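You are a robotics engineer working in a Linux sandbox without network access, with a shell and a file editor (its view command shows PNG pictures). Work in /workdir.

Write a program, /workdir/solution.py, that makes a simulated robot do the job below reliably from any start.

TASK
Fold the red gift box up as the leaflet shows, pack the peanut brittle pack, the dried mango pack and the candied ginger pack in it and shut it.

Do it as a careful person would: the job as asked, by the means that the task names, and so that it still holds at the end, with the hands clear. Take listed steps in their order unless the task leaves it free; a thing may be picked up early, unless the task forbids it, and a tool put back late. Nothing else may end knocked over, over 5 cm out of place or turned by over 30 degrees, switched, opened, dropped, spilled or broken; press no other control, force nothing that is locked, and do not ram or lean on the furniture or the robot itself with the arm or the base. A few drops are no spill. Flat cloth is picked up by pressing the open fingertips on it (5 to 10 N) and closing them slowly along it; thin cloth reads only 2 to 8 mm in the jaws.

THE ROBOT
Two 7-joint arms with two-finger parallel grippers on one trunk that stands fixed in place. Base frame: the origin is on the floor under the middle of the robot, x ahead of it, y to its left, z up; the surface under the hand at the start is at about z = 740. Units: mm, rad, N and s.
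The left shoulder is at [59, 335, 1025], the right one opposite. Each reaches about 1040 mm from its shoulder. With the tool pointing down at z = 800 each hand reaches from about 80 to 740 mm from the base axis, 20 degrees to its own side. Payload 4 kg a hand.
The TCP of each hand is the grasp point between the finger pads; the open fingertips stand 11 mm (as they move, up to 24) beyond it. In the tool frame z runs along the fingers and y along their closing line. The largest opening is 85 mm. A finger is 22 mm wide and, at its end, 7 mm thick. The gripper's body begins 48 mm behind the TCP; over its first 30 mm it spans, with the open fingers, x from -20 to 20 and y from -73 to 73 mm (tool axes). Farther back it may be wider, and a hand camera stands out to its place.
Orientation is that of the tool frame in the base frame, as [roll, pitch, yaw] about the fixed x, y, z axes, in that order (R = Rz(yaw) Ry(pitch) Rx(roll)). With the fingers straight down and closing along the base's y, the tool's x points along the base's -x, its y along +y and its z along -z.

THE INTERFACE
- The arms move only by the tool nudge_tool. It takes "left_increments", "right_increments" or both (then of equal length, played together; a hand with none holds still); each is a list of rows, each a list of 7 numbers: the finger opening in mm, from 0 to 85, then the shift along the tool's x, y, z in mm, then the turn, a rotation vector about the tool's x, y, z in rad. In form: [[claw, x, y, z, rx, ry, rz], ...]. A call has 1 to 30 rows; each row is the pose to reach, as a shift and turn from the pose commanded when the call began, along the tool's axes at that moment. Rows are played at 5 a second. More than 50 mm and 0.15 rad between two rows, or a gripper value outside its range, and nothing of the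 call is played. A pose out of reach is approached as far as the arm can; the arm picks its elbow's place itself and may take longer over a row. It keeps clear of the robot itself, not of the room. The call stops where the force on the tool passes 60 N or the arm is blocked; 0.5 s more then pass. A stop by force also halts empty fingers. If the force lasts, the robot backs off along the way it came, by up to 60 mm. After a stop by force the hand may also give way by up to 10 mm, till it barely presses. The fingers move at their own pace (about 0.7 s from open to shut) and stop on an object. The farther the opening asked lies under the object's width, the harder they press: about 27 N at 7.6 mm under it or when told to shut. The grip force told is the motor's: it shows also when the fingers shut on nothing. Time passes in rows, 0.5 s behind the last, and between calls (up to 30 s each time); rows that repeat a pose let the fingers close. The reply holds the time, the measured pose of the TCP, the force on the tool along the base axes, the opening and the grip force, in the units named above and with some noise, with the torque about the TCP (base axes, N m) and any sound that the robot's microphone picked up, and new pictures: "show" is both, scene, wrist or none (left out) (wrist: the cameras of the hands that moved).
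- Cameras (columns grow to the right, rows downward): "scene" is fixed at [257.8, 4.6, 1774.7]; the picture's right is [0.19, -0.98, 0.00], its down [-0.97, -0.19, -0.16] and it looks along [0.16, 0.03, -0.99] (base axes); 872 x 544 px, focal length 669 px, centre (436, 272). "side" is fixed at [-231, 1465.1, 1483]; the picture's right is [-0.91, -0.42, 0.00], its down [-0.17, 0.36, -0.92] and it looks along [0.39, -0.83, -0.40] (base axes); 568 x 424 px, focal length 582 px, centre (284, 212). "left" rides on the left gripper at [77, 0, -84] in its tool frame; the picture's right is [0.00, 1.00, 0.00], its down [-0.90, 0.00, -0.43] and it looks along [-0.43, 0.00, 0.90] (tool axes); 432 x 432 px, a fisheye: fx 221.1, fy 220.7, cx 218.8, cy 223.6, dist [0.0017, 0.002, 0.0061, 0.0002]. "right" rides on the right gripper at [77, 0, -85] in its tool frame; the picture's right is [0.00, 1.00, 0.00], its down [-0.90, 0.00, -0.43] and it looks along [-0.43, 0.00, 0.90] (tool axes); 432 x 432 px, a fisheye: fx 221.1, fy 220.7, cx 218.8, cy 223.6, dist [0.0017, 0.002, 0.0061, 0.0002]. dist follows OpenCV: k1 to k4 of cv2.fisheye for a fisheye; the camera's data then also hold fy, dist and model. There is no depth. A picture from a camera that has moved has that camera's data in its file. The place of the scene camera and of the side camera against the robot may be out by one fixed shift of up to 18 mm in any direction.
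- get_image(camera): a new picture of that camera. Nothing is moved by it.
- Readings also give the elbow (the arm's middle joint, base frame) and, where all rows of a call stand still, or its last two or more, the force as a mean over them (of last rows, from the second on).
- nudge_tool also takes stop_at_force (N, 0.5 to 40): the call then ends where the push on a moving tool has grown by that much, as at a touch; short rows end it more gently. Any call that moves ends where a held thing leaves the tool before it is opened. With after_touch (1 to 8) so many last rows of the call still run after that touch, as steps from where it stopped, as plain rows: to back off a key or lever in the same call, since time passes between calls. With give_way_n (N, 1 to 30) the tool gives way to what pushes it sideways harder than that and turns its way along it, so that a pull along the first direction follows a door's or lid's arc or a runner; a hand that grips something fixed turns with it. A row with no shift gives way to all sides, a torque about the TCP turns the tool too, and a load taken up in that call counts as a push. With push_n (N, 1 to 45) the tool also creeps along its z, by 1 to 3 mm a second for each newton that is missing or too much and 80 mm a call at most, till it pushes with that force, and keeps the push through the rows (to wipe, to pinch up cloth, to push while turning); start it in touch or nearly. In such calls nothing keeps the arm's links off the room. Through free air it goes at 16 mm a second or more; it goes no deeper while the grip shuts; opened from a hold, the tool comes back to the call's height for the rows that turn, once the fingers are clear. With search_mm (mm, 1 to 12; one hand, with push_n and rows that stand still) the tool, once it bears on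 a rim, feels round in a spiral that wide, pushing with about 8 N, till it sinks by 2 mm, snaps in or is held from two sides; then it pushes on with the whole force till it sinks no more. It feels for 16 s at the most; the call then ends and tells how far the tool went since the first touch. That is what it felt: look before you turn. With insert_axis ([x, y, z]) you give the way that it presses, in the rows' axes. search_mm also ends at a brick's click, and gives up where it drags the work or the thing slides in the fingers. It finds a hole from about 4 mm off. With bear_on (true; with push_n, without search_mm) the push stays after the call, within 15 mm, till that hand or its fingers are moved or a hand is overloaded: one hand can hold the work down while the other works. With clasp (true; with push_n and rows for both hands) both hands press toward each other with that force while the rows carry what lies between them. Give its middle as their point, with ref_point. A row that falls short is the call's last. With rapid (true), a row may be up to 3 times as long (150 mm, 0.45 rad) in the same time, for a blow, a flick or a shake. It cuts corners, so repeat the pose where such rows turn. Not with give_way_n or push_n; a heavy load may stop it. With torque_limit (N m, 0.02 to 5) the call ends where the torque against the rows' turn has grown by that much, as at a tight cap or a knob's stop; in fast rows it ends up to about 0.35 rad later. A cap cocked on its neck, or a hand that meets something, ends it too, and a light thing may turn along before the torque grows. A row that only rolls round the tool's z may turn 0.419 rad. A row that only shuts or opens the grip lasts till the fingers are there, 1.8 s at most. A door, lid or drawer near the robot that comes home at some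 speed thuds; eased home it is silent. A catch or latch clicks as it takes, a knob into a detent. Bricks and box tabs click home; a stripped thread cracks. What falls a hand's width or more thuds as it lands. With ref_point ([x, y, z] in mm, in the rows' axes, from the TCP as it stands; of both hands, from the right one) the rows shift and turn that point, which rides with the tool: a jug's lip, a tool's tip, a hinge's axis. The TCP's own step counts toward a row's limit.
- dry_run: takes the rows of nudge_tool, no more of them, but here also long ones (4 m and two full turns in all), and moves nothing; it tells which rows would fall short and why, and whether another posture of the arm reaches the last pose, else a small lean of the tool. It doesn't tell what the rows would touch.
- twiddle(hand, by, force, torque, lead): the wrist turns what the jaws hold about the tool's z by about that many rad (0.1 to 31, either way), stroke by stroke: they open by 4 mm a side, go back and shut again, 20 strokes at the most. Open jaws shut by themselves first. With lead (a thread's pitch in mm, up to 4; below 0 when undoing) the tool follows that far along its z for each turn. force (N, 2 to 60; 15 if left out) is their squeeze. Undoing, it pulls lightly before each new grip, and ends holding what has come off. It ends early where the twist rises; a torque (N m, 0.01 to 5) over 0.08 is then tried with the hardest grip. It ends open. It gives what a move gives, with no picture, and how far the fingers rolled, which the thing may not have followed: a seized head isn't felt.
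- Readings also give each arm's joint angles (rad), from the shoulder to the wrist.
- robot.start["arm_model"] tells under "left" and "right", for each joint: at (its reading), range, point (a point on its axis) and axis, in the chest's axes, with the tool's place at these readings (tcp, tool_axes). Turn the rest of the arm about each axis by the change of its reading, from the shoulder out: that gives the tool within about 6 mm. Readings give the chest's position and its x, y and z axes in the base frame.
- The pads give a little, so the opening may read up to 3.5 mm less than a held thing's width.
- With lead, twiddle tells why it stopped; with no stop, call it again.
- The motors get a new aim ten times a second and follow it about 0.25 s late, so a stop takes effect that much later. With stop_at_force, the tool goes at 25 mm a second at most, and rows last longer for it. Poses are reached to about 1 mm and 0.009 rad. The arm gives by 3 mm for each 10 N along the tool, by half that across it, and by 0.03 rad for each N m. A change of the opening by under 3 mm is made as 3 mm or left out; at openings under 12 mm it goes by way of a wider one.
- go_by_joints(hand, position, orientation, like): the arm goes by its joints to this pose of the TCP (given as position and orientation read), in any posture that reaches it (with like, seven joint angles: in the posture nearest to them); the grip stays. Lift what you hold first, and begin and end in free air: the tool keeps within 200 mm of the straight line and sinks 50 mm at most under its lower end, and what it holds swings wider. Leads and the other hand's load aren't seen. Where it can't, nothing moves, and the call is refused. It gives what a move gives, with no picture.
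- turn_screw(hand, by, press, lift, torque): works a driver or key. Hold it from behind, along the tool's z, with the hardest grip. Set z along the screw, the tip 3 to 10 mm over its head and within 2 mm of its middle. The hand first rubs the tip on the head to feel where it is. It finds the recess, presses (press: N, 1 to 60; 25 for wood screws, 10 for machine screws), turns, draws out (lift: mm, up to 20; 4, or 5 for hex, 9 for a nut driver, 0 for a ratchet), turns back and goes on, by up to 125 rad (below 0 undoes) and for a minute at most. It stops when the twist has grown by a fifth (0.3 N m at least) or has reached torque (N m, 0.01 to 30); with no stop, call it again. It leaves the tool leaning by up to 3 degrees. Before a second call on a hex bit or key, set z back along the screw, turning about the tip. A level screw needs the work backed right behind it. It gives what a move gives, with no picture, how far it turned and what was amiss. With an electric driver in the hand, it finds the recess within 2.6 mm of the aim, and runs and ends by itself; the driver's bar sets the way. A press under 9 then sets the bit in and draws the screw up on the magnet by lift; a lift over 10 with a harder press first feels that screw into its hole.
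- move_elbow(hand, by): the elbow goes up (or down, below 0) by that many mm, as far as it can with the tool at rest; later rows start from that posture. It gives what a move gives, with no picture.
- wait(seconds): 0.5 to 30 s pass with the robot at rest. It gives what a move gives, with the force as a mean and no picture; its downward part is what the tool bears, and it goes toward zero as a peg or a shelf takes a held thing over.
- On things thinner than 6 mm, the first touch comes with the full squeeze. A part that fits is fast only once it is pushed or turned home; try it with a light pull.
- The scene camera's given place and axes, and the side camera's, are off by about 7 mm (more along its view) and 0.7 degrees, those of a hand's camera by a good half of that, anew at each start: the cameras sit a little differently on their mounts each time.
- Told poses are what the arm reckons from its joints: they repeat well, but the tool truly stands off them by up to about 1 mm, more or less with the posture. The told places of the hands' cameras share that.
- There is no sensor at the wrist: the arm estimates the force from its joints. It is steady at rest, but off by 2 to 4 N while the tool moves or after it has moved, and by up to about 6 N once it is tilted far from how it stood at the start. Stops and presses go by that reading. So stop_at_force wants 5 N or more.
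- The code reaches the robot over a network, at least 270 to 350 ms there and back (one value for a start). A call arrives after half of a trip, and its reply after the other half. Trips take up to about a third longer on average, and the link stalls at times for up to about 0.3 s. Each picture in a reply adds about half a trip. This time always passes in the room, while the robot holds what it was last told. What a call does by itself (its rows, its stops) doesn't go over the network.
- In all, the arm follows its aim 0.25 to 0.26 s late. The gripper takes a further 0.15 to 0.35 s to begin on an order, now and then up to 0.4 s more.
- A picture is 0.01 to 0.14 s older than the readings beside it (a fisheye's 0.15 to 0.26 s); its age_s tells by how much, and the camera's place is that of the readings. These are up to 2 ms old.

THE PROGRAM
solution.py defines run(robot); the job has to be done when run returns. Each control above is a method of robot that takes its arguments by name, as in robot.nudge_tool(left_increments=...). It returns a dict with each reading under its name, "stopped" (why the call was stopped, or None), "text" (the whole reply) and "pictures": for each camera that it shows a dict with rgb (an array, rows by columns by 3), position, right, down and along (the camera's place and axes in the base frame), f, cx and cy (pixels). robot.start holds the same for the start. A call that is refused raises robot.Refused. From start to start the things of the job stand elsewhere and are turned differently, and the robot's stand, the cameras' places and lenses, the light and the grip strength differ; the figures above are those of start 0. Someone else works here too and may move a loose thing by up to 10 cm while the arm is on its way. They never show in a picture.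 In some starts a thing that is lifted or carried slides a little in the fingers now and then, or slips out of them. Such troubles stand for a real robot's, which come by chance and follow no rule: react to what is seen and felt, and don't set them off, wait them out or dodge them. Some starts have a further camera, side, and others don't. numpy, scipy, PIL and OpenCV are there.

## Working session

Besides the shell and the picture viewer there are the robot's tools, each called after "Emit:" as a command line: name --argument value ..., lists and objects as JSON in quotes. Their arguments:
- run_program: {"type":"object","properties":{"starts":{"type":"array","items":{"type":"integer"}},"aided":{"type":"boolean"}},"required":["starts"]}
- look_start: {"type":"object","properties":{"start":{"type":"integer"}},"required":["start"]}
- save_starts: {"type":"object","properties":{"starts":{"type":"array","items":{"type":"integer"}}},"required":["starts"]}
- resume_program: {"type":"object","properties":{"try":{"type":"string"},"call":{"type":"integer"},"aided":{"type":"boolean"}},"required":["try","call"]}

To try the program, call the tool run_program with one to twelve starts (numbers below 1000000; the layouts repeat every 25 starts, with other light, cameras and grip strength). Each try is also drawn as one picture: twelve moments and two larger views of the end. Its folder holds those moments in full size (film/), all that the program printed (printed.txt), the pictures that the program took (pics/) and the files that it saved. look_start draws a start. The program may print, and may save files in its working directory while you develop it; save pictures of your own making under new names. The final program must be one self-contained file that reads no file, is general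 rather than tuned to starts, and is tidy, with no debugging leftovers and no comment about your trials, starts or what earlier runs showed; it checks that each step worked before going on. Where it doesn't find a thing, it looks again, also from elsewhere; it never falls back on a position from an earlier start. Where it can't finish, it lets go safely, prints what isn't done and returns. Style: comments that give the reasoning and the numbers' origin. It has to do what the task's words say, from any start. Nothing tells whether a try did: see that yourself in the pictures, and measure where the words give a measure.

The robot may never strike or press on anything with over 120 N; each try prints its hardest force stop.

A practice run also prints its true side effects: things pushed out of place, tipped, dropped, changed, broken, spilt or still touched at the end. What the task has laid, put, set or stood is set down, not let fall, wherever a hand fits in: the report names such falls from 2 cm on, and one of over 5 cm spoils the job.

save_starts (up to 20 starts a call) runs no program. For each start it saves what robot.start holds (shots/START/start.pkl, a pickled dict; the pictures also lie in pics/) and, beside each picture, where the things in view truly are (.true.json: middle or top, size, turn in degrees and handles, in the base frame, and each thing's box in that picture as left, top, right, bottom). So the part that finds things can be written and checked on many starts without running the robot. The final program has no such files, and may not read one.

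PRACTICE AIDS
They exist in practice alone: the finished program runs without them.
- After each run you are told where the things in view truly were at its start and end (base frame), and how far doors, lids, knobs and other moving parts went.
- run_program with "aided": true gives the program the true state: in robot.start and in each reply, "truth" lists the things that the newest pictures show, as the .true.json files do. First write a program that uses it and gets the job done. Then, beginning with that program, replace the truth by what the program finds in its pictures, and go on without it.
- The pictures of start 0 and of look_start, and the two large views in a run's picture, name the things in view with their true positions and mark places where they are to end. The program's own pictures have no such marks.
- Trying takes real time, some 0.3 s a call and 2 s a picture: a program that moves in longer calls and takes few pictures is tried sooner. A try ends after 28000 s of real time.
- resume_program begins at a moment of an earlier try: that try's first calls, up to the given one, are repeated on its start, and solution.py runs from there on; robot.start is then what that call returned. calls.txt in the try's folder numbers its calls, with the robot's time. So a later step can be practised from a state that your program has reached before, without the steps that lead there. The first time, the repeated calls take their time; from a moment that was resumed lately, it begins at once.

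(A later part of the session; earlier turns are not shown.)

```bash
cd /workdir; ls runs | tail -30
```

```text
039_start2
039_start21
039_start4
039_start5
040_start1
040_start13
040_start16
040_start3
040_start5
040_start6
040_start7
040_start9
041_start9
042_start5
043_start10
043_start11
043_start12
043_start14
043_start15
043_start30
043_start34
043_start8
044_start17
044_start18
044_start19
044_start23
044_start24
044_start25
044_start36
044_start47
```

```bash
cd /workdir && cat src/b_card.py src/c_vision.py src/f_job.py
```

```text
# ---------------------------------------------------------------------------- the card
# Box frame: origin on the table under the middle of the base, x away from the robot, y toward
# the front wall (the lid lies at -y). The sizes are measured on the flat blank; it is 3 thick
# and bends about its mid-plane.
SKIN = 1.5


def both_halves(half):
    """Outline of a panel that is symmetric in x, from its corners at x > 0."""
    return half + [(-x, y) for x, y in half[::-1]]


# name: parent, a point of its crease, the direction in which it lies from there, convex outline
PANELS = {
    'base': (None, None, None, both_halves([(91.5, -74.1), (91.5, 74.1)])),
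    'front wall': ('base', (0, 74.1), (0, 1), both_halves([(92.5, 74.1), (92.5, 122.2)])),
    'wall top': ('front wall', (0, 122.2), (0, 1), both_halves([(88.5, 122.2), (88.5, 129.2)])),
    'inner wall': ('wall top', (0, 129.2), (0, 1), both_halves([(88.5, 129.2), (85.5, 175.5)])),
    'back wall': ('base', (0, -74.1), (0, -1), both_halves([(92.5, -122.2), (92.5, -74.1)])),
    'lid': ('back wall', (0, -122.2), (0, -1), both_halves([(87.5, -260.1), (87.5, -122.2)])),
    'flap': ('lid', (0, -260.1), (0, -1), both_halves([(70, -299), (82, -260.1)])),
}
ENDS = {1: 'far', -1: 'near'}
for _sx, _end in ENDS.items():
    for _name, _parent, _hinge, _out, _outline in (
            ('side', 'base', (91.5, 0), (1, 0), [(91.5, -70.8), (139.7, -70.8), (139.7, 70.8), (91.5, 70.8)]),
            ('front ear', _end + ' side', (0, 70.8), (0, 1),
             [(94.5, 70.8), (137.5, 70.8), (137.5, 111), (127, 131), (94.5, 131)]),
            ('back ear', _end + ' side', (0, -70.8), (0, -1),
             [(94.5, -126), (127, -126), (137.5, -106), (137.5, -70.8), (94.5, -70.8)]),
            ('wing', 'lid', (87, 0), (1, 0),
             [(87, -252), (127, -238), (127, -172), (120, -155), (110, -140), (100, -131), (87, -128)])):
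        PANELS[_end + ' ' + _name] = (_parent, (_sx * _hinge[0], _hinge[1]), (_sx * _out[0], _out[1]),
                                      [(_sx * x, y) for x, y in _outline])
CREASES = [name for name in PANELS if name != 'base']
# Extra corners along the last edge give every outline seven, so that all fit into one array.
OUTLINES = {name: np.r_[p[3][:-1], np.linspace(p[3][-1], p[3][0], 8 - len(p[3]), endpoint=False)]
            for name, p in PANELS.items()}


def folded(angles):
    """Corners of both faces of every panel in the box frame, with the creases at these angles."""
    place, faces = {None: (np.eye(3), np.zeros(3))}, []
    for name, (parent, hinge, out, _) in PANELS.items():
        rotation, shift = place[parent]
        if parent:
            x, y = out
            c, s = cos(angles[name]) - 1, sin(angles[name])
            bend = np.array([[1 + c * x * x, 0, -s * x], [0, 1 + c * y * y, -s * y], [s * x, s * y, 1 + c]])
            pivot = np.array([*hinge, SKIN])
            rotation, shift = rotation @ bend, shift + rotation @ (pivot - bend @ pivot)
        place[name] = rotation, shift
        flat = OUTLINES[name] @ rotation[:, :2].T + shift
        faces += [flat, flat + 2 * SKIN * rotation[:, 2]]
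    return np.array(faces)


# ---------------------------------------------------------------------------- seeing
class View:
    """A hand camera's picture, sorted into red card and green table."""

    def __init__(self, picture, mount):
        self.picture, self.mount = picture, mount      # mount: the camera's error, shared by its views
        self.rgb = picture['rgb'].astype(np.float32)
        # The cameras darken the darks; with 60 added, colour ratios are about the same in light and shade.
        r, g, b = np.moveaxis(cv2.GaussianBlur(self.rgb, (0, 0), 0.7) + 60, 2, 0)
        warm, blue = np.log(r / g), np.log(b / g)
        # The card has warm 0.45 to 0.85 and blue -0.2 to 0; the limits on blue shut out pink and orange things.
        self.red = (warm > 0.35) & (blue > -0.27) & (blue < 0.03)
        self.green = (warm < -0.06) & (blue < -0.03)
        if self.green.any():      # under a colour cast grey things pass too, but most of it is table
            self.green &= np.hypot(warm - np.median(warm[self.green]), blue - np.median(blue[self.green])) < 0.08
        # The card's cut edges are brown.
        self.card = (cv2.dilate(self.red.astype(np.uint8), np.ones((13, 13))) > 0) & (warm > 0.05) & (blue < 0.03)
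        # Whatever else is bright, and white to orange, may be a pack.
        self.wrapper = cv2.medianBlur(((warm > -0.04) & (r > 160) & ~self.red).astype(np.uint8), 5)
        self.edge = self.rays(self.edge_pixels(r - g))
        self.inside, self.outside = (self.rays(self.samples(mask)) for mask in (self.red, self.green))

    def edge_pixels(self, signal):
        """Where card meets table: halfway between the two colours as they are close by."""
        middle, both = 0, True
        for mask in (self.card, self.green):
            core = cv2.erode(mask.astype(np.float32), np.ones((3, 3)))
            weight = cv2.blur(core, (9, 9))
            middle = middle + cv2.blur(signal * core, (9, 9)) / np.maximum(weight, 1e-3) / 2
            both = both & (weight > 0.1)
        level = np.where(both, signal - middle, np.nan)
        found = []
        for step, a, b in (((1, 0), level[:, :-1], level[:, 1:]), ((0, 1), level[:-1], level[1:])):
            v, u = np.nonzero(a * b < 0)
            found.append(np.c_[u, v] + np.outer(a[v, u] / (a[v, u] - b[v, u]), step))
        found = np.concatenate(found)
        return found[::len(found) // 400 + 1]

    @staticmethod
    def samples(mask, step=12):
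        v, u = np.nonzero(cv2.erode(mask.astype(np.uint8), np.ones((7, 7)))[::step, ::step])
        return np.c_[u, v] * float(step)

    def distort(self, angle):
        return angle * np.polyval([*self.picture['dist'][::-1], 1], angle ** 2)

    def rays(self, pixels):
        p = self.picture
        xy = (pixels - [p['cx'], p['cy']]) / [p['f'], p['fy']]
        radius, table = np.linalg.norm(xy, axis=1) + 1e-9, np.linspace(0, 1.6, 400)
        angle = np.interp(radius, self.distort(table), table)
        return np.c_[xy * (np.sin(angle) / radius)[:, None], np.cos(angle)]

    def to_camera(self, points):
        p = self.picture
        told = (points - p['position']) @ np.array([p['right'], p['down'], p['along']]).T
        return (told - self.mount[:3]) @ turn(self.mount[3:], 1)

    def pixels(self, points):
        p, c = self.picture, self.to_camera(points)
        radius = np.hypot(c[..., 0], c[..., 1]) + 1e-9
        scale = self.distort(np.arctan2(radius, c[..., 2])) / radius
        return c[..., :2] * scale[..., None] * [p['f'], p['fy']] + [p['cx'], p['cy']]

    def sample(self, image, points):
        """What image (as large as the picture) holds at a grid of points in the room."""
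        return cv2.remap(image.astype(np.float32), self.pixels(points).astype(np.float32), None, cv2.INTER_LINEAR)

    def off_outline(self, faces, rays):
        """How many pixels each ray passes outside (+) or inside (-) the outline of these faces."""
        corners = self.to_camera(faces)
        normals = np.cross(corners, np.roll(corners, -1, axis=1))
        normals /= np.linalg.norm(normals, axis=2, keepdims=True) + 1e-9
        normals *= -np.sign((normals[:, :1] * corners.mean(1, keepdims=True)).sum(2, keepdims=True))
        return (normals @ rays.T).max(1).min(0) * self.picture['f']

    def misfit(self, faces):
        """Edges must lie on the outline, red inside it and green outside."""
        off = self.off_outline(faces, np.concatenate([self.edge, self.inside, self.outside]))
        edge, red, green = np.split(off, np.cumsum([len(self.edge), len(self.inside)]))
        return np.r_[edge, np.maximum(red, 0), np.minimum(green, 0)]


class Box:
    """Where the box stands and how far each crease is bent."""

    def __init__(self, x, y, yaw, mirror=1, angles=None):
        # The blank is symmetric, so one with its lid to the left is taken as the mirror image.
        self.pose, self.mirror = np.array([x, y, yaw], float), mirror
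        self.angles = dict(angles or dict.fromkeys(CREASES, 0.0))

    def copy(self):
        return Box(*self.pose, self.mirror, self.angles)

    @property
    def axes(self):
        return turn(UP, self.pose[2]) * [1, self.mirror, 1]

    def to_room(self, points):
        return np.asarray(points, float) @ self.axes.T + [*self.pose[:2], TABLE]

    def from_room(self, points):
        return (np.asarray(points, float) - [*self.pose[:2], TABLE]) @ self.axes

    def misfit(self, views):
        faces = self.to_room(folded(self.angles))
        return np.concatenate([view.misfit(faces) for view in views])

    def cost(self, views):
        """Mean misfit, of which a wholly wrong sample gives 1."""
        return np.minimum(self.misfit(views) ** 2 / 9, 1).mean()

    def fitted(self, views, creases=(), mounts=(), scales=(8, 2, 0.7)):
        """A copy moved to match the views. The named creases and the given camera mounts are fitted too."""
        box = self.copy()
        first = np.concatenate([self.pose, [self.angles[c] for c in creases], np.zeros(6 * len(mounts))])
        # How far each value may be off beforehand; it only matters for what the views leave open.
        spread = np.concatenate([[5, 5, 3], [8] * len(creases), [1.5, 1.5, 1.5, 0.15, 0.15, 0.15] * len(mounts)])

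        def residuals(change, scale):
            values = first + change * spread
            box.pose = values[:3]
            box.angles.update(zip(creases, values[3:]))
            for mount, error in zip(mounts, values[3 + len(creases):].reshape(-1, 6)):
                mount[:] = error
            off = box.misfit(views)
            # Cauchy weights: stray red (the leaflet's drawings) and stray edges count for little.
            return np.r_[np.sign(off) * scale * np.sqrt(np.log1p((off / scale) ** 2)), change - 1]

        first, change = first - spread, np.ones(len(first))      # counting from 1 gives the solver a scale
        for scale in scales:
            change = least_squares(residuals, change, args=(scale,), method='lm', ftol=1e-3, diff_step=1e-3).x
        residuals(change, 1)
        return box


def on_plane(view, rays, height):
    """Where rays meet a level plane; those that point upward are left out."""
    origin = view.to_camera(np.zeros(3))
    axes = view.to_camera(np.eye(3)) - origin
    eye, directions = -axes @ origin, rays @ axes.T
    directions = directions[directions[:, 2] < -0.2]
    return eye + directions * ((height - eye[2]) / directions[:, 2:])


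def search_box(views, guesses):
    """The best fit to be had from these guesses, each laid over the red that the views show."""
    seen = np.concatenate([on_plane(view, view.edge, TABLE) for view in views])
    if len(seen) < 50:
        return None
    tries = []
    for guess in guesses:
        box = guess.copy()
        box.pose[:2] += seen[:, :2].mean(0) - box.to_room(folded(box.angles)).mean((0, 1))[:2]
        tries.append(box.fitted(views, scales=(20, 5)))
    return min(tries, key=lambda box: box.cost(views)).fitted(views)



# ---------------------------------------------------------------------------- the job
def along(angle):
    return np.array([cos(angle), sin(angle)])


def on_inner_wall(wall, curl, radius, off=0):
    """(y, z) at radius from the inner wall's crease and off its mid-plane, outward.
    wall: the front wall's angle; curl: that of its two top creases together."""
    return ([74.1, SKIN] + 48.1 * along(wall) + 7 * along(wall + curl / 2)
            + radius * along(wall + curl) + off * along(wall + curl - 90))


def on_lid(wall, lid, radius, off=0):
    """(y, z) at radius from the lid's crease and off its mid-plane, outward. wall: the back wall's angle."""
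    return [-74.1, SKIN] + (48.1 * along(wall) + radius * along(wall + lid) + off * along(wall + lid - 90)) * [-1, 1]


class Workplace:
    """Knows where the box is, and has the moves that several steps share."""
    # Spots in the box frame that must be free table: on the near side and at both ends a finger
    # slides in under the card's edge, on the far side the knuckles must stay off the leaflet.
    FREE = np.array([(-162, -25, 0), (-149, -192, 0), (0, 205, 0), (0, 270, 0), (90, 185, 0), (-90, 185, 0), (0, -335, 0),
                     (75, -310, 0), (-75, -310, 0), (190, 25, 0), (174, -192, 0), (172, 85, 0), (172, -85, 0)])
    UNDER = grid(np.arange(-100, 101, 50), np.arange(-290, 171, 46), 0).reshape(-1, 3)
    # The wrists' outermost places in the box frame, of the front hand and of the back hand.
    WRISTS = (np.array([(103, 147, 335), (-103, 147, 335), (35, 438, 260), (50, -34, 300), (-50, -34, 300)]),
              np.array([(-103, -147, 335), (-108, -90, 330), (155, -192, 330), (-155, -192, 330), (0, -335, 330),
                        (0, -150, 520), (0, -460, 290)]))

    def __init__(self, robot):
        self.arms = Arms(robot)
        self.box = self.table = self.board = self.front = self.back = None

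    def at(self, tip, heading=0, lean=(0, 0), opening=0, toward=(0, 0), thick=0):
        """A pose from box-frame terms. With toward, it is the pad of the jaw on that side, or the point
        thick behind it, that comes to tip."""
        flat = self.box.axes[:2, :2]
        heading, lean = self.box.pose[2] + self.box.mirror * heading, flat @ lean
        side = np.sign(attitude(heading, lean)[:2, 1] @ flat @ toward)
        return tip_pose(self.box.to_room(tip), heading, lean, opening, side * (opening / 2 + thick))

    def lag(self, hand):
        """How far the hand is held back from its aim, in the box frame."""
        return (self.arms.measured(hand) - self.arms.aim[hand])[:3] @ self.box.axes

    def survey(self):
        """Finds the blank, the table's free room and the packs, and calibrates the hand cameras on the blank."""
        arms = self.arms
        arms.lift_off(1070)                           # over the leaflet's top
        for hand, y in zip(HANDS, (300, -180)):
            arms.unwind(hand, (440, y, 1060))
        for x, y in ((440, 60), (440, 60), (360, 160), (520, -60)):
            arms.go({hand: [np.array([x, y + dy, 1060, 0, 0, 0, 85.0])] for hand, dy in zip(HANDS, (240, -240))})
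            views = [arms.view(hand) for hand in HANDS]
            box = search_box(views, [Box(0, 0, yaw, mirror) for mirror in (1, -1) for yaw in (-60, -20, 20, 60)])
            if box is None or box.cost(views) > 0.45:
                continue
            # Seen from three headings, a camera's own error cannot pass for a shift of the blank.
            middle = box.to_room((0, -60, 0))
            for z, heading in ((930, 90), (860, 0), (900, -90)):
                arms.go({hand: [np.array([middle[0] - 20, middle[1] + dy, z, heading, 0, 0, 85])]
                         for hand, dy in zip(HANDS, (190, -190))})
                views += [arms.view(hand) for hand in HANDS]
            box = box.fitted(views, mounts=list(arms.mounts.values()))
            if max(box.cost([view]) for view in views) < 0.2:     # else it was moved between the views
                box.pose[2] = wrap(box.pose[2])
                if abs(box.pose[2]) > 90:
                    box = Box(*box.pose[:2], wrap(box.pose[2], 180), -box.mirror)
                self.box, self.table = box, TableMap(views, box)
                self.front, self.back = HANDS[::box.mirror]
                self.board = find_board(views[3], views[1])
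                return
            for mount in arms.mounts.values():
                mount[:] = 0
        raise Failed('the flat box was not found')

    def look(self, *outcomes, views=None):
        """Fits the box to new pictures from both hands and returns how far it has moved.
        outcomes: crease angles that the last action may have left, the likeliest first."""
        views = views or [self.arms.view(hand) for hand in HANDS]
        guesses = [Box(*self.box.pose, self.box.mirror, {**self.box.angles, **outcome}) for outcome in (*outcomes, {})]
        creases = [name for name in CREASES if any(name in outcome for outcome in outcomes)]
        fits = [guess.fitted(views, creases) for guess in guesses]
        if min(fit.cost(views) for fit in fits) > 0.25:
            for guess in guesses:                     # it is not where it was
                turned = [Box(*guess.pose + [0, 0, by], guess.mirror, guess.angles) for by in (0, -30, 30)]
                found = search_box(views, turned)
                fits += [found.fitted(views, creases)] if found else []
        # A fold that is hidden in the outline fits either way; then the likelier outcome stands.
        # Only an ear can bend backward without going through the table.
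        costs = [fit.cost(views) + 0.002 * k + 0.1 * any(fit.angles[name] < -20 for name in creases if 'ear' != name[-3:])
                 for k, fit in enumerate(fits)]
        if min(costs) > 0.4:
            raise Upset('the box is not to be made out')
        before, self.box = self.box, fits[np.argmin(costs)]
        return np.abs(self.box.to_room(self.FREE) - before.to_room(self.FREE)).max()

    def check_unmoved(self):
        """A last look before the hands come down; small shifts are simply followed."""
        if self.look() > 15:
            raise Upset('the box was moved')

    def stand_back(self, height=190, spread=140, lean=0):
        """Both hands go up and to where their cameras see all of the box."""
        self.arms.lift_off(TABLE + height - 40)
        self.arms.go({self.front: [self.at((-60, spread, height), 0, (0, lean))] * 2,
                      self.back: [self.at((-60, -spread - 30, height), 0, (0, -lean))] * 2})
        self.arms.settle()

    def review(self, *outcomes, height=190):
        """Stands back and looks; if the box is not made out, once more from higher up."""
        self.stand_back(height)
        try:
            self.look(*outcomes)
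        except Upset:
            self.stand_back(300, 170)
            self.look(*outcomes)

    def slack(self, places, yaw):
        """By how many mm the box, set at each of these places, would have the room that the work needs."""
        axes, middles = Box(0, 0, yaw, self.box.mirror).axes, np.c_[places, [TABLE] * len(places)][:, None]
        room = [self.table.clearance(middles + np.r_[self.FREE, self.UNDER] @ axes.T),
                spare_reach(self.front, middles + self.WRISTS[0] @ axes.T),
                spare_reach(self.back, middles + self.WRISTS[1] @ axes.T),
                spare_reach('right', middles + [(60, -110, 315)]),          # setting the packs down
                spare_reach('left', middles + axes @ (0, -325, 440)),       # folding the flap again
                # The room's wall begins 10 beyond the table's left end; the wrist is 100 thick, and 16 are to spare.
                self.table.left_end - 56 - (middles + np.concatenate(self.WRISTS) @ axes.T)[..., 1]]
        room += [np.max(self.reach_for_side(sx, middles, axes), axis=0) for sx in ENDS]
        return np.concatenate(room, axis=1).min(1)

    def reach_for_side(self, sx, middles, axes):
        """Either hand can fold a side: the spare reach of the front hand and of the back hand."""
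        return [spare_reach(hand, middles + axes @ (sx * 176, y, 330)) for hand, y in ((self.front, 25), (self.back, -25))]

    def make_room(self, tolerance=10):
        """Slides the card to the nearest place where it can be worked on, if it is not in one."""
        shifts = grid(np.arange(-200, 201, 4), np.arange(-250, 251, 10), 0).reshape(-1, 3)[:, :2]
        for _ in range(3):
            options = []
            for yaw in self.table.yaw + np.arange(-15, 16, 3):
                slack = self.slack(self.box.pose[:2] + shifts, yaw)
                merit = np.minimum(slack, 14) - 0.02 * (np.hypot(*shifts.T) + 4 * abs(yaw - self.box.pose[2]))
                options.append((merit.max(), slack[merit.argmax()], *shifts[merit.argmax()], yaw - self.box.pose[2]))
            _, best, *change = max(options)
            if self.slack(self.box.pose[None, :2], self.box.pose[2])[0] >= min(best, 6) - tolerance:
                return
            self.slide(np.array(change))

    def slide(self, change):
        """Drags the card with two fingers: on the lid, and on the base or, once that may hold packs, on top
        of the front wall. Both have to press alike, about 16 N, or the weaker one slips as the card turns."""
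        arms, spots = self.arms, {self.front: (70.6, 51) if self.box.angles['front wall'] > 80 else (20, 3), self.back: (-205, 3)}

        def fingers(*heights):
            return {hand: [self.at((0, y, top + z)) for z in heights] for hand, (y, top) in spots.items()}

        self.stand_back()
        arms.go(fingers(110, 70))
        self.check_unmoved()
        arms.go(fingers(7, 7))
        free = {hand: arms.force(hand)[2] for hand in HANDS}
        arms.go(fingers(-8, -8))
        depths = {hand: np.clip(8 * 16 / max(arms.force(hand)[2] - free[hand], 1), 6, 16) for hand in HANDS}
        dbg('slide', depths, {hand: arms.force(hand)[2] - free[hand] for hand in HANDS})  # DEV
        # The arms give by some 5 mm, or 3 degrees, before the card follows.
        start, ways = self.box.pose, {hand: [] for hand in HANDS}
        change = change + np.r_[5 * change[:2] / max(np.hypot(*change[:2]), 10), np.clip(change[2] / 2, -3, 3)]
        for part in np.linspace(0, 1, 11):
            self.box.pose = start + change * part
            for hand in HANDS:
                ways[hand] += fingers(-depths[hand])[hand]
        arms.go(ways, step=25)
        self.box.angles.update({'back wall': 0, 'lid': 0})
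        self.review()

    def press(self, hand, pose, force, push=(0, 0)):
        """Presses down with about this force. pose(depth) is aimed that far under the surface; with its posture
        the arm is 1 to 4.5 N/mm stiff, so the depth is felt for. From about 30 on, the arm counts as blocked.
        push: the force that the work will put on the card."""
        arms, depth = self.arms, 8
        arms.move(hand, [pose(-7)])
        free = arms.force(hand)
        for _ in range(3):
            arms.move(hand, [pose(depth)] * 2, step=10)
            felt = arms.force(hand) - free
            if felt[2] > force - 4 or depth >= 28:
                break
            depth = min(depth + (force - felt[2]) / max(felt[2] / max(self.lag(hand)[2], 1), 1.2), 28)
        dbg('press depth %.0f' % depth, felt, self.lag(hand))  # DEV
        # Pressing down bends the arm sideways too. Take that force off and lean against half the push.
        shift = (felt[:2] - self.box.axes[:2, :2] @ push / 2) / STIFFNESS
        try:
            arms.move(hand, [arms.aim[hand] + np.r_[shift, 0, 0, 0, 0, 0]] * 2)
        except Upset:                                 # at full stretch it is blocked sooner
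            arms.move(hand, [pose(depth * 0.75)] * 2, step=10)

    def hold(self, hand, spot, other_way, push=(0, 0), height=3, force=35):
        """Pins the card down at spot while the other hand goes its way to the work."""
        other, side = HANDS[hand == 'left'], 1 if hand == self.front else -1

        def above(z, back=0):                         # leant by 28 degrees, out of the other hand's way
            return self.at((spot[0], spot[1] + side * back, z + 3), 0, (0, side * 28))

        self.arms.go({hand: [above(120, 20), above(height + 70)], other: other_way})
        self.check_unmoved()
        self.press(hand, lambda depth: above(height - depth, max(depth / 4, 0)), force, push)
        if spot[1] < PANELS['lid'][1][1]:             # under the finger the lid lies flat
            self.box.angles.update({'back wall': 0, 'lid': 0})
        self.look()

    def step(self, name, act, done, *outcomes, height=190):
        """Acts and looks until done holds, five times at most. Both are told the number of attempts so far."""
        for attempt in range(6):
            try:
                if attempt:
                    self.review(*outcomes, height=height)
                if done(attempt):
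                    return
                if attempt < 5:
                    act(attempt)
            except Upset as upset:
                print(f'{name}: {upset}')
                if 'left forearm leant' in self.arms.reply['text']:
                    self.table.left_end -= 30         # the wall is nearer than was thought
        raise Failed(name)
```

```bash
cd /workdir && cat src/g_fold.py src/i_lid.py
```

```text
class Folding(Workplace):
    """The folds. A crease keeps about 0.6 of the angle that it was bent to beyond 12 degrees, and
    0.66 if it is held there for some seconds, so every fold is bent well past its angle."""

    def lift_edge(self, hand, pad, length, attempt, to=55):
        """Breaks a crease. The card lies too flat to get under, so a pad is pressed against its cut edge
        and takes it up by friction. pad(u, z): the pose that has the pad u out from the crease."""
        arms, out = self.arms, (pad(1, 0) - pad(0, 0))[:3] @ self.box.axes
        arms.move(hand, [pad(length + 8, 6), *[pad(length + 8, -0.5)] * 2, pad(length + 5, -1.5)], step=12)
        free, u = arms.force(hand), length - 10
        for _ in range(3):
            arms.move(hand, [pad(u, -2)] * 2, step=12)
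            # The force that is read and the one that the arm's give tells are each some 3 N off.
            push = ((arms.force(hand) - free) @ self.box.axes + STIFFNESS * self.lag(hand)) @ out / 2
            dbg('lift', hand, 'u %.0f F %.0f lag %.1f' % (length - u, (arms.force(hand) - free) @ self.box.axes @ out, self.lag(hand) @ out))  # DEV
            missing = 13 + 1.5 * attempt - push
            if missing < 1:
                break
            u -= min(missing / STIFFNESS + 0.5, 5)
        radius = length - self.lag(hand) @ out
        crease = u - radius                           # where the crease is by feel
        arms.move(hand, [pad(crease + radius * cos(a), radius * sin(a) - 2) for a in np.linspace(0, to, 12)[1:]])
        lifted = self.lag(hand) @ (out * cos(to) + UP * sin(to)) > 2.5      # the edge still bears on the pad
        arms.move(hand, [pad(crease + (length + 4) * cos(to * 0.7), length * sin(to * 0.75)),
                         pad(crease + length + 8, length * sin(to * 0.5)), pad(crease + length + 8, 4)], step=14)
        if not lifted:
            raise Upset('the edge slid off the pad')

    def pad(self, hinge, out, heading):
        """Poses for lift_edge. The hand leans outward so that its other jaw stays off the card."""
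        return lambda u, z: self.at((*(hinge + out * u), z + 1), heading, out * 8, 36, out)

    def fold_panel(self, name, hand, hinge, heading, spot, length, top, attempt, dwell=5, lean=0):
        """Bends a flat panel up and over to the angle top while the other hand holds the card at spot."""
        arms, hinge, out = self.arms, np.array(hinge, float), np.array(PANELS[name][2], float)
        pad = self.pad(hinge, out, heading)
        self.hold(HANDS[hand == 'left'], spot, [pad(length + 8, 130), pad(length + 8, 105)], -9 * out)
        arms.move(hand, [pad(length + 8, 15)])
        if self.box.angles[name] < 15:
            self.lift_edge(hand, pad, length, attempt)

        def finger(u, z):                             # the back of the shut fingers, facing the crease
            return self.at((*(hinge + out * u), z), heading, out * lean, 0, -out, TIP)

        def face(angle):
            return finger(*(along(angle) * (length - 9) + SKIN * along(angle - 90) + [0, SKIN]))

        def edge(angle, down=0):
            return finger(*(along(angle) * length + SKIN * along(angle - 90) + [down / 5 - 5, SKIN - down]))

        if name.endswith('side'):
            # From 127 degrees on, the ears meet the flat walls and have to be bent back: that takes
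            # 15 N, for which the fingertips move out to the edge.
            over = [face(100), face(110), face(120), (face(130) + edge(130)) / 2, edge(138), edge(149)]
            last = [edge(top), edge(top, 8), edge(top, 8)]
        else:
            over = [face(angle) for angle in np.linspace(100, top, 7)]
            last = over[-1:]
        low = 3 + 13 * sin(lean)
        under = [finger(length + 10, 32)] * 4 + [finger(length + 8, low), finger(length - 2, low)]
        up = [finger(*(along(a) * (length - 9 + max(3.5 - a / 10, 0)))) for a in (15, 25, 35, 45, 55, 65, 77, 90)]
        arms.move(hand, under + up + over + last, step=14)
        if 'wing' in name: self.peek('bent', hand)  # DEV
        arms.wait(dwell)
        # A crease has a band of friction. If it snaps back it sticks at the band's low end, so it is pushed
        # over a little once more, and let go slowly till it is 12 under where it will rest.
        back = [face(angle) for angle in (90, 104, 118, *np.linspace(108, 0.6 * (top - 12) - 12, 12))]
        if 'wing' in name: arms.move(hand, over[::-1], step=14); self.peek('at 100', hand); over = []  # DEV
        arms.move(hand, over[::-1] + back + [back[-1] + np.r_[self.box.axes @ (*out * 5, 45), 0, 0, 0, 0]], step=14)
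        if 'wing' in name: self.peek('let go', hand)  # DEV

    def fold_sides(self):
        for sx, end in ENDS.items():
            name = end + ' side'

            def act(attempt):
                self.make_room(4 if sx == 1 else 10)
                front, back = self.reach_for_side(sx, self.box.to_room((0, 0, 0)), self.box.axes)
                hand, sy = (self.front, 1) if front > back else (self.back, -1)
                self.fold_panel(name, hand, (sx * 91.5, sy * 25), sy * 90, (-sx * 20, -sy * 30), 48.2, 160, attempt)

            # Bending the side so far leaves its ears splayed outward.
            ears = {f'{end} {wall} ear': -40 for wall in ('front', 'back')}
            self.step('folding the ' + name, act, lambda _: self.box.angles[name] > 72,
                      {name: 83, **ears}, {name: 30})

    def fold_ears(self):
        """A finger sweeps each ear round its upright crease, to 150 degrees and slowly back."""
        for sy, wall, hand, holder, spot in ((-1, 'back', self.back, self.front, (20, 30)),
                                             (1, 'front', self.front, self.back, (0, -48))):
            names = {sx: f'{ENDS[sx]} {wall} ear' for sx in (sy, -sy)}

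            def finger(sx, angle, z=12):
                # 44 out from the crease, and off the card by what the 22 x 18 fingertips measure that way
                off = SKIN + 9 * abs(cos(angle)) + 11 * abs(sin(angle))
                x, y = [92.5, 70.8] + 44 * along(angle + 90) + off * along(angle)
                return self.at((sx * x, sy * y, z), 90 * sy, (-6 * sx, 12 * sy))

            def act(_):
                self.make_room()
                todo = [sx for sx in names if self.box.angles[names[sx]] < 50]
                self.hold(holder, spot, [finger(todo[0], -62, 120), finger(todo[0], -62, 90)], (0, -4 * sy))
                for sx in todo:
                    self.arms.move(hand, [finger(sx, -62, 90), finger(sx, -62)])
                    self.arms.move(hand, [finger(sx, a) for a in (*np.linspace(-62, 150, 16), 150)], step=25)
                    self.arms.wait(1)
                    self.arms.move(hand, [finger(sx, a) for a in np.linspace(150, 35, 8)] + [finger(sx, 35, 87)], step=30)

            self.step(f'folding the {wall} ears in', act, lambda _: all(self.box.angles[n] >= 50 for n in names.values()),
                      {**dict.fromkeys(names.values(), 82), 'far side': 88, 'near side': 88},
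                      *[{name: 82} for name in names.values()])

    def raise_front_wall(self, attempt):
        """Pushed, the strip would only bend at its weakest crease. So its edge is lifted, pinched and pulled
        up taut, which breaks the front wall's crease and leaves the strip standing at about 40 degrees."""
        arms, hand, pad = self.arms, self.front, self.pad(np.array([0, 125.5]), np.array([0, 1]), 0)
        self.make_room()
        self.hold(self.back, (0, -48), [pad(58, 120), pad(58, 90)], (0, -8))
        if self.box.angles['wall top'] + self.box.angles['inner wall'] < 13:
            arms.move(hand, [pad(58, 20)])
            self.lift_edge(hand, pad, 50, attempt, to=65)

        def jaws(wall, curl, opening=0, radius=28, back=(0, 0)):
            return self.at((0, *(on_inner_wall(wall, curl, radius) + back)), 0, (0, 90 - wall - curl), opening)

        arms.move(hand, [jaws(0, 40, 36, back=(30, 35))])
        arms.move(hand, [jaws(0, 40, 36, back=(28, 0)), jaws(0, 40, 36), *[jaws(0, 40)] * 5], step=12)
        self.peek('pinched', hand)  # DEV
        if arms.reply[hand + '_opening'] < 1.5:
            raise Upset('the inner wall is not in the fingers')
        arms.move(hand, [jaws(wall, 40 - wall / 4, radius=30) for wall in np.linspace(0, 80, 14)])
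        self.peek('pulled', hand)  # DEV
        arms.wait(3)
        arms.move(hand, [jaws(wall, 20) for wall in np.linspace(76, 40, 7)]
                  + [jaws(40, 20, opening) for opening in (10, 10, 30, 30)] + [jaws(40, 20, 30, 75)], step=20)

    def roll_inner_wall(self):
        """Brings the front wall upright and the inner wall down, till both stand between the jaws."""
        angles = self.box.angles

        def inner_jaw(wall, curl):
            lean, point = np.clip(180 - wall - curl, 0, 55), on_inner_wall(wall, curl, 38, SKIN)
            if wall + curl < 125:                     # still pushing with the jaw's back
                point += 7 * along(-lean)
            return self.at((35, *point), 0, (0, lean), 50 if wall + curl <= 180 else 77 - point[0], (0, -1))

        def outer_jaw(y, z, lean, opening):
            return self.at((35, y, z), 0, (0, lean), opening, (0, 1))

        if angles['wall top'] + angles['inner wall'] < 70:
            # The inner jaw pushes the strip up, then draws the inner wall over and down.
            way = [inner_jaw(40, 22) + np.r_[self.box.axes @ back, 0, 0, 0, 0] for back in ((0, 16, 25), (0, 12, -5))]
            way += [inner_jaw(45 + 10 * k, 25 + 3 * k) for k in range(5)]
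            way += [inner_jaw(89, curl) for curl in (44, 52, 60, 70, 80, 90, 100, 110, 120, 120, 128, 128, 136, 136, 144, 144)]
        elif angles['front wall'] < 80:
            # It has been down and has sprung open: the outer jaw pushes the wall up, the inner one swings down.
            way = [outer_jaw(*pose) for pose in ((135, 70, 50, 55), (122, 22, 50, 55), (77, 27, 50, 55), (77, 27, 30, 52),
                                                 (77, 26, 21, 48), (77, 25, 12, 44), (77, 24, 6, 38), (77, 23, 0, 33))]
        else:
            way = [outer_jaw(80, 80, 0, 40), outer_jaw(80, 23, 0, 40)]
        self.arms.move(self.front, way[:1])
        self.arms.move(self.front, way[1:] + [outer_jaw(76.5, 20, 0, opening) for opening in (27, 22, 17, 13) for _ in range(3)],
                       step=14)

    def click_tabs(self):
        """Pinched shut, the inner wall stands over its slots but too high. The other hand presses on the
        wall top with some 35 N, and as the pinch eases the wall slips down and its two tabs click home."""
        arms = self.arms

        def pinch(*openings, z=20):
            arms.move(self.front, [self.at((35, 70.6, z), opening=opening) for opening in openings for _ in range(4)])

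        def presser(y, z):
            return self.at((-62, y, z), -90, (-8, -30))

        pinch(0)
        self.peek('tight %.1f' % arms.reply[self.front + '_opening'], self.front)  # DEV
        arms.lift_off(TABLE + 80, [self.back])
        arms.move(self.back, [presser(-10, 100), presser(71, 80)])
        for attempt in range(3):
            if arms.clicks >= 2:
                break
            if attempt:                               # the tabs may stand on the base: draw them up, then in
                arms.move(self.back, [presser(71, 64)], step=10)
                pinch(0)
                pinch(0, z=23)
                pinch(0)
            self.press(self.back, lambda depth: presser(71, 57 - depth), 40)
            pinch(0, 0, z=14)                         # going down, the pinch's friction helps instead of holding back
            self.peek('pressed %.1f' % arms.reply[self.front + '_opening'], self.back)  # DEV
            pinch(12, 12, 15, z=14)
            self.peek('eased %.1f' % arms.reply[self.front + '_opening'], self.back)  # DEV
        arms.move(self.back, [presser(71, 64), presser(66, 85), presser(-30, 120)])
        # Wide open, or a wall that is not locked would wedge itself between the jaws and be carried along.
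        arms.move(self.front, [self.at((35, y, z), 0, (0, 0), opening, (0, 1)) for y, z, opening in
                               ((80, 20, 24), (84, 20, 40), (90, 22, 65), (100, 24, 85), (104, 50, 85), (108, 90, 85))], step=8)

    def fold_front_wall(self):
        self.step('raising the front wall', self.raise_front_wall, lambda _: self.box.angles['front wall'] > 25,
                  {'front wall': 40, 'wall top': 8, 'inner wall': 15}, {'front wall': 1, 'wall top': 5, 'inner wall': 18})
        self.arms.clicks = 0

        def act(_):
            self.make_room()
            self.hold(self.back, (0, -48), [self.at((35, 180, 140), 0, (0, 30), 50)], (0, -8))
            self.roll_inner_wall()
            self.click_tabs()

        def locked(attempts):
            """It stands by itself and has clicked; a wall that stays silent is pressed home three times over."""
            angles = self.box.angles
            stands = angles['front wall'] > 80 and angles['wall top'] + angles['inner wall'] > 140
            return stands and (self.arms.clicks >= 2 or attempts >= 3)

        square = {'front wall': 90, 'wall top': 83, 'inner wall': 97,
                  **{f'{end} {part}': 90 for end in ENDS.values() for part in ('side', 'front ear')}}
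        self.step('locking the front wall', act, locked, square, {'front wall': 50, 'wall top': 50, 'inner wall': 55})
        self.box.angles.update(square)

    def fold_on_lid(self, name, hinge, heading, spot, length, top, dwell, lean, least):
        def act(attempt):
            self.make_room()
            again = attempt > 0 and self.box.angles[name] > least - 15
            self.fold_panel(name, self.back, hinge, heading, spot, length, top + 5 * again, attempt, dwell + 3 * again, lean)

        # After three attempts a springy crease will take no more; 8 short of the mark still does.
        self.step('folding the ' + name, act, lambda attempts: self.box.angles[name] > least - 8 * (attempts > 2),
                  {name: least + 7}, {name: 35})

    def fold_flap(self):
        """The flap is left at about 70, short of square: its spring against the inner wall keeps the lid shut."""
        self.fold_on_lid('flap', (0, -260.1), 0, (0, -148), 39, 133, 5, 15, 60)

    def fold_wings(self):
        """The wings are left just past square, to pass inside the sides."""
        for sx, end in ENDS.items():
            self.fold_on_lid(end + ' wing', (sx * 87, -192), -90, (-sx * 50, -190), 40, 170, 2, 0, 89)


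class Job(Packing):
    """The lid, and the whole job."""

    def lid_rise(self):
        """The angle at which the lid's end stands, as seen from the back wall's crease."""
        return self.box.angles['back wall'] + 0.74 * self.box.angles['lid']

    def on_flap(self, rise, lean, opening=0, up=14, pull=0):
        """The pose for holding the flap, with the fingertips up from its crease."""
        return self.at((0, *(on_lid(rise, 0, 137.9 + pull) + up * along(90 - lean))), 0, (0, lean), opening)

    def way_to_flap(self, *heights):
        """The flap leans outward by 20 to 30; the open jaws leave room for what the hand leans less."""
        return [self.on_flap(self.lid_rise(), -10, 50, up) for up in heights]

    def pinch_flap(self, hand):
        self.arms.move(hand, self.way_to_flap(14) + [self.on_flap(self.lid_rise(), -10)] * 6, step=25)
        if self.arms.reply[hand + '_opening'] < 1.5:
            raise Upset('the flap is not in the fingers')

    def let_go_flap(self, hand, lean):
        self.arms.move(hand, [self.on_flap(16, lean, opening) for opening in (0, 8, 8, 15, 15, 30, 30, 60, 60)]
                       + [self.on_flap(16, lean, 60, 80)], step=25)

    def raise_back_wall(self, _):
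        """Pushed from behind, the lid would bend at its own crease first and its wings would meet the
        ears. So the back wall's crease is broken beforehand, by pulling the lid up taut by its flap."""
        arms, hand = self.arms, self.back
        self.make_room(20)
        arms.move(self.front, [self.at((0, 5, 150), 0, (0, 28))])
        with suppress(arms.robot.Refused):            # an elbow that has drifted inward is in the other wrist's way
            arms.raise_elbow(self.front)
        self.hold(self.front, (0, -15), self.way_to_flap(120, 70), height=23, force=12)
        self.pinch_flap(hand)
        arms.move(hand, [self.on_flap(rise, -5, pull=3) for rise in np.linspace(self.lid_rise(), 88, 15)], step=25)
        self.peek('lifted', hand)  # DEV
        arms.wait(5)
        arms.move(hand, [self.on_flap(rise, np.interp(rise, [20, 84], [-15, -5])) for rise in np.linspace(84, 20, 11)], step=25)
        self.let_go_flap(hand, -15)

    def refold_flap(self, _):
        """The pull has bent the flap straight. Pinning the lid down would undo the back wall's fold, so the flap
        is gripped and tipped over to 130. The hand has to lean far for that, which only the left one can."""
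        arms, ends = self.arms, self.box.to_room([(0, 0, 0), (0, -255, 0)])
        arms.go({'left': self.way_to_flap(120, 70), 'right': [np.array([400, ends[:, 1].min() - 380, 980, 0, 0, 0, 0])]})
        self.check_unmoved()
        self.pinch_flap('left')
        arms.move('left', [self.on_flap(*pose) for pose in np.linspace((self.lid_rise(), -10), (14, 54), 12)])
        self.peek('refolded', 'left')  # DEV
        arms.wait(4)
        arms.move('left', [self.on_flap(15, lean) for lean in np.linspace(46, 2, 7)])
        self.let_go_flap('left', 0)

    def shut_lid(self):
        """The back finger pushes the lid over. The front finger first keeps the box from sliding, then guides
        the flap in behind the inner wall."""
        arms = self.arms

        def pusher(y, z, lean=45):                    # side on, so that its knuckles stay off the table
            return self.at((0, y, z), 90, (0, -lean))

        def lift(wall):                               # the fingers' side, 12 above their tips, under the lid's end
            return pusher(*(on_lid(wall, 0, 138, SKIN) + 12 * along(-55) - 11 * along(35)), 35)

        def push(wall, lid, radius, lean=45):         # the fingers are 22 wide, and the arm gives by about 5
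            return pusher(*on_lid(wall, lid, radius, SKIN + 11 * abs(sin(wall + lid + lean)) - 5 * (lid > 20)), lean)

        def tucker(y, z):                             # (y, z) of the fingertip's corner
            return self.at((0, y - 2.5, z), 0, (0, 45), 0, (0, -1), TIP)

        sprung = self.box.angles['lid'] >= 30
        arms.go({self.back: [pusher(-270, 190, 10), pusher(-200 if sprung else -292, 100, 22)],
                 self.front: [self.at((0, 120, 170), 0, (0, 30)), tucker(105, 80)]})
        self.check_unmoved()
        arms.move(self.front, [tucker(88, 42), tucker(76.5, 42)], step=20)
        if sprung:
            # It has been shut and has sprung open. The lid's crease is soft now, so the back wall itself is pushed.
            way = [pusher(-180, 30), pusher(-140, 16, 50)]
            way += [pusher(*on_lid(wall, 0, -12, SKIN + 11 * abs(sin(wall + 50)) - 3), 50) for wall in (40, 55, 70, 80, 90)]
            way += [pusher(-81, 50), push(90, 45, 8), push(90, 55, 20), push(90, 60, 40)]
        else:
            way = [pusher(-290, 12, 28)] + [lift(wall) for wall in (8, 16, 24, 32, 40, 48)]
            way += [push(54, 8, 118, 40), push(62, 12, 100), push(76, 16, 80), push(87, 22, 65), push(89, 35, 58), push(89, 48, 55)]
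        if not sprung: arms.move(self.back, way[:7], step=18); self.peek('bw 48'); arms.move(self.back, way[7:10], step=18); self.peek('bw 76'); way = way[10:]  # DEV
        arms.move(self.back, way + [push(90, 58, 55), push(90, 64, 55, 40)], step=18)
        self.box.angles.update({f'{end} back ear': 88 for end in ENDS.values()})
        self.peek('lid 66')  # DEV
        # Sliding up the flap as it pushes, the finger's friction holds the lid up while the flap bends.
        arms.move(self.front, [tucker(100, 46), tucker(100, 84), tucker(70, 83), tucker(58, 85)], step=10)
        self.peek('tucked')  # DEV
        # The fingertip then stays just over the wall top and overhangs it, and the flap slides down past it.
        arms.go({self.back: [push(90, lid, 55, 40) for lid in (66, 68, 70, 72, 75, 78, 80, 82, 82)],
                 self.front: [tucker(*spot) for spot in ((58, 81), (58, 76), (58, 71), (58.5, 66), (59, 62), (60, 62),
                                                         (61, 62), (62, 62), (62, 62))]})
        self.peek('lowered')  # DEV
        arms.move(self.front, [tucker(72, 63), tucker(92, 63), tucker(92, 42), tucker(76.5, 42)], step=10)
        self.peek('entered')  # DEV
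        arms.move(self.back, [push(90, lid, radius, 35) for lid, radius in
                              ((86, 55), (88, 55), (87, 70), (87, 95), (90, 95), (93, 95), (95, 95), (95, 95))], step=10)
        self.peek('home')  # DEV
        arms.wait(5)
        arms.go({self.back: [push(90, lid, 95, 35) for lid in (92, 90, 88, 85, 82, 78, 72, 60)],
                 self.front: [tucker(76.5, 42)] * 5 + [tucker(85, 42), tucker(100, 50)]})

    def close_box(self):
        def act(_):
            if self.box.angles['lid'] < 30:
                self.step('raising the back wall', self.raise_back_wall, lambda _: self.lid_rise() > 9,
                          {'back wall': 22, 'lid': 0, 'flap': 38}, {'back wall': 0, 'lid': 0, 'flap': 65})
                self.step('folding the flap again', self.refold_flap, lambda _: self.box.angles['flap'] > 57,
                          {'back wall': 18, 'lid': 2, 'flap': 68}, {'back wall': 20, 'lid': 0, 'flap': 38})
            self.shut_lid()

        def shut(_):
            if self.box.angles['back wall'] + self.box.angles['lid'] < 160:
                return False
            self.stand_back(60, 170, 25)              # only from low down does a gap show over the walls
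            self.look({'back wall': 89, 'lid': 91}, {'back wall': 87, 'lid': 82})
            return self.box.angles['back wall'] + self.box.angles['lid'] > 175

        self.step('shutting the lid', act, shut, {'back wall': 88, 'lid': 90, 'flap': 90},
                  {'back wall': 84, 'lid': 72, 'flap': 90}, {'back wall': 78, 'lid': 55, 'flap': 65},
                  {'back wall': 52, 'lid': 50, 'flap': 60}, {'back wall': 18, 'lid': 5, 'flap': 65}, height=280)

    def steps(self):
        return (self.survey, self.fold_sides, self.fold_ears, self.fold_front_wall, self.fold_wings, self.fold_flap,
                self.pack, self.close_box)


def run(robot):
    job = Job(robot)
    todo = list(job.steps())
    try:
        while todo:
            todo[0]()
            todo.pop(0)
    except (Failed, Upset, robot.Refused) as reason:
        print(f'Stopped at {reason}. Not done:', ', '.join(step.__name__.replace('_', ' ') for step in todo))
    for clear_hands in (job.put_down, lambda: job.arms.lift_off(TABLE + 200)):
        with suppress(Upset, robot.Refused):
            clear_hands()
```

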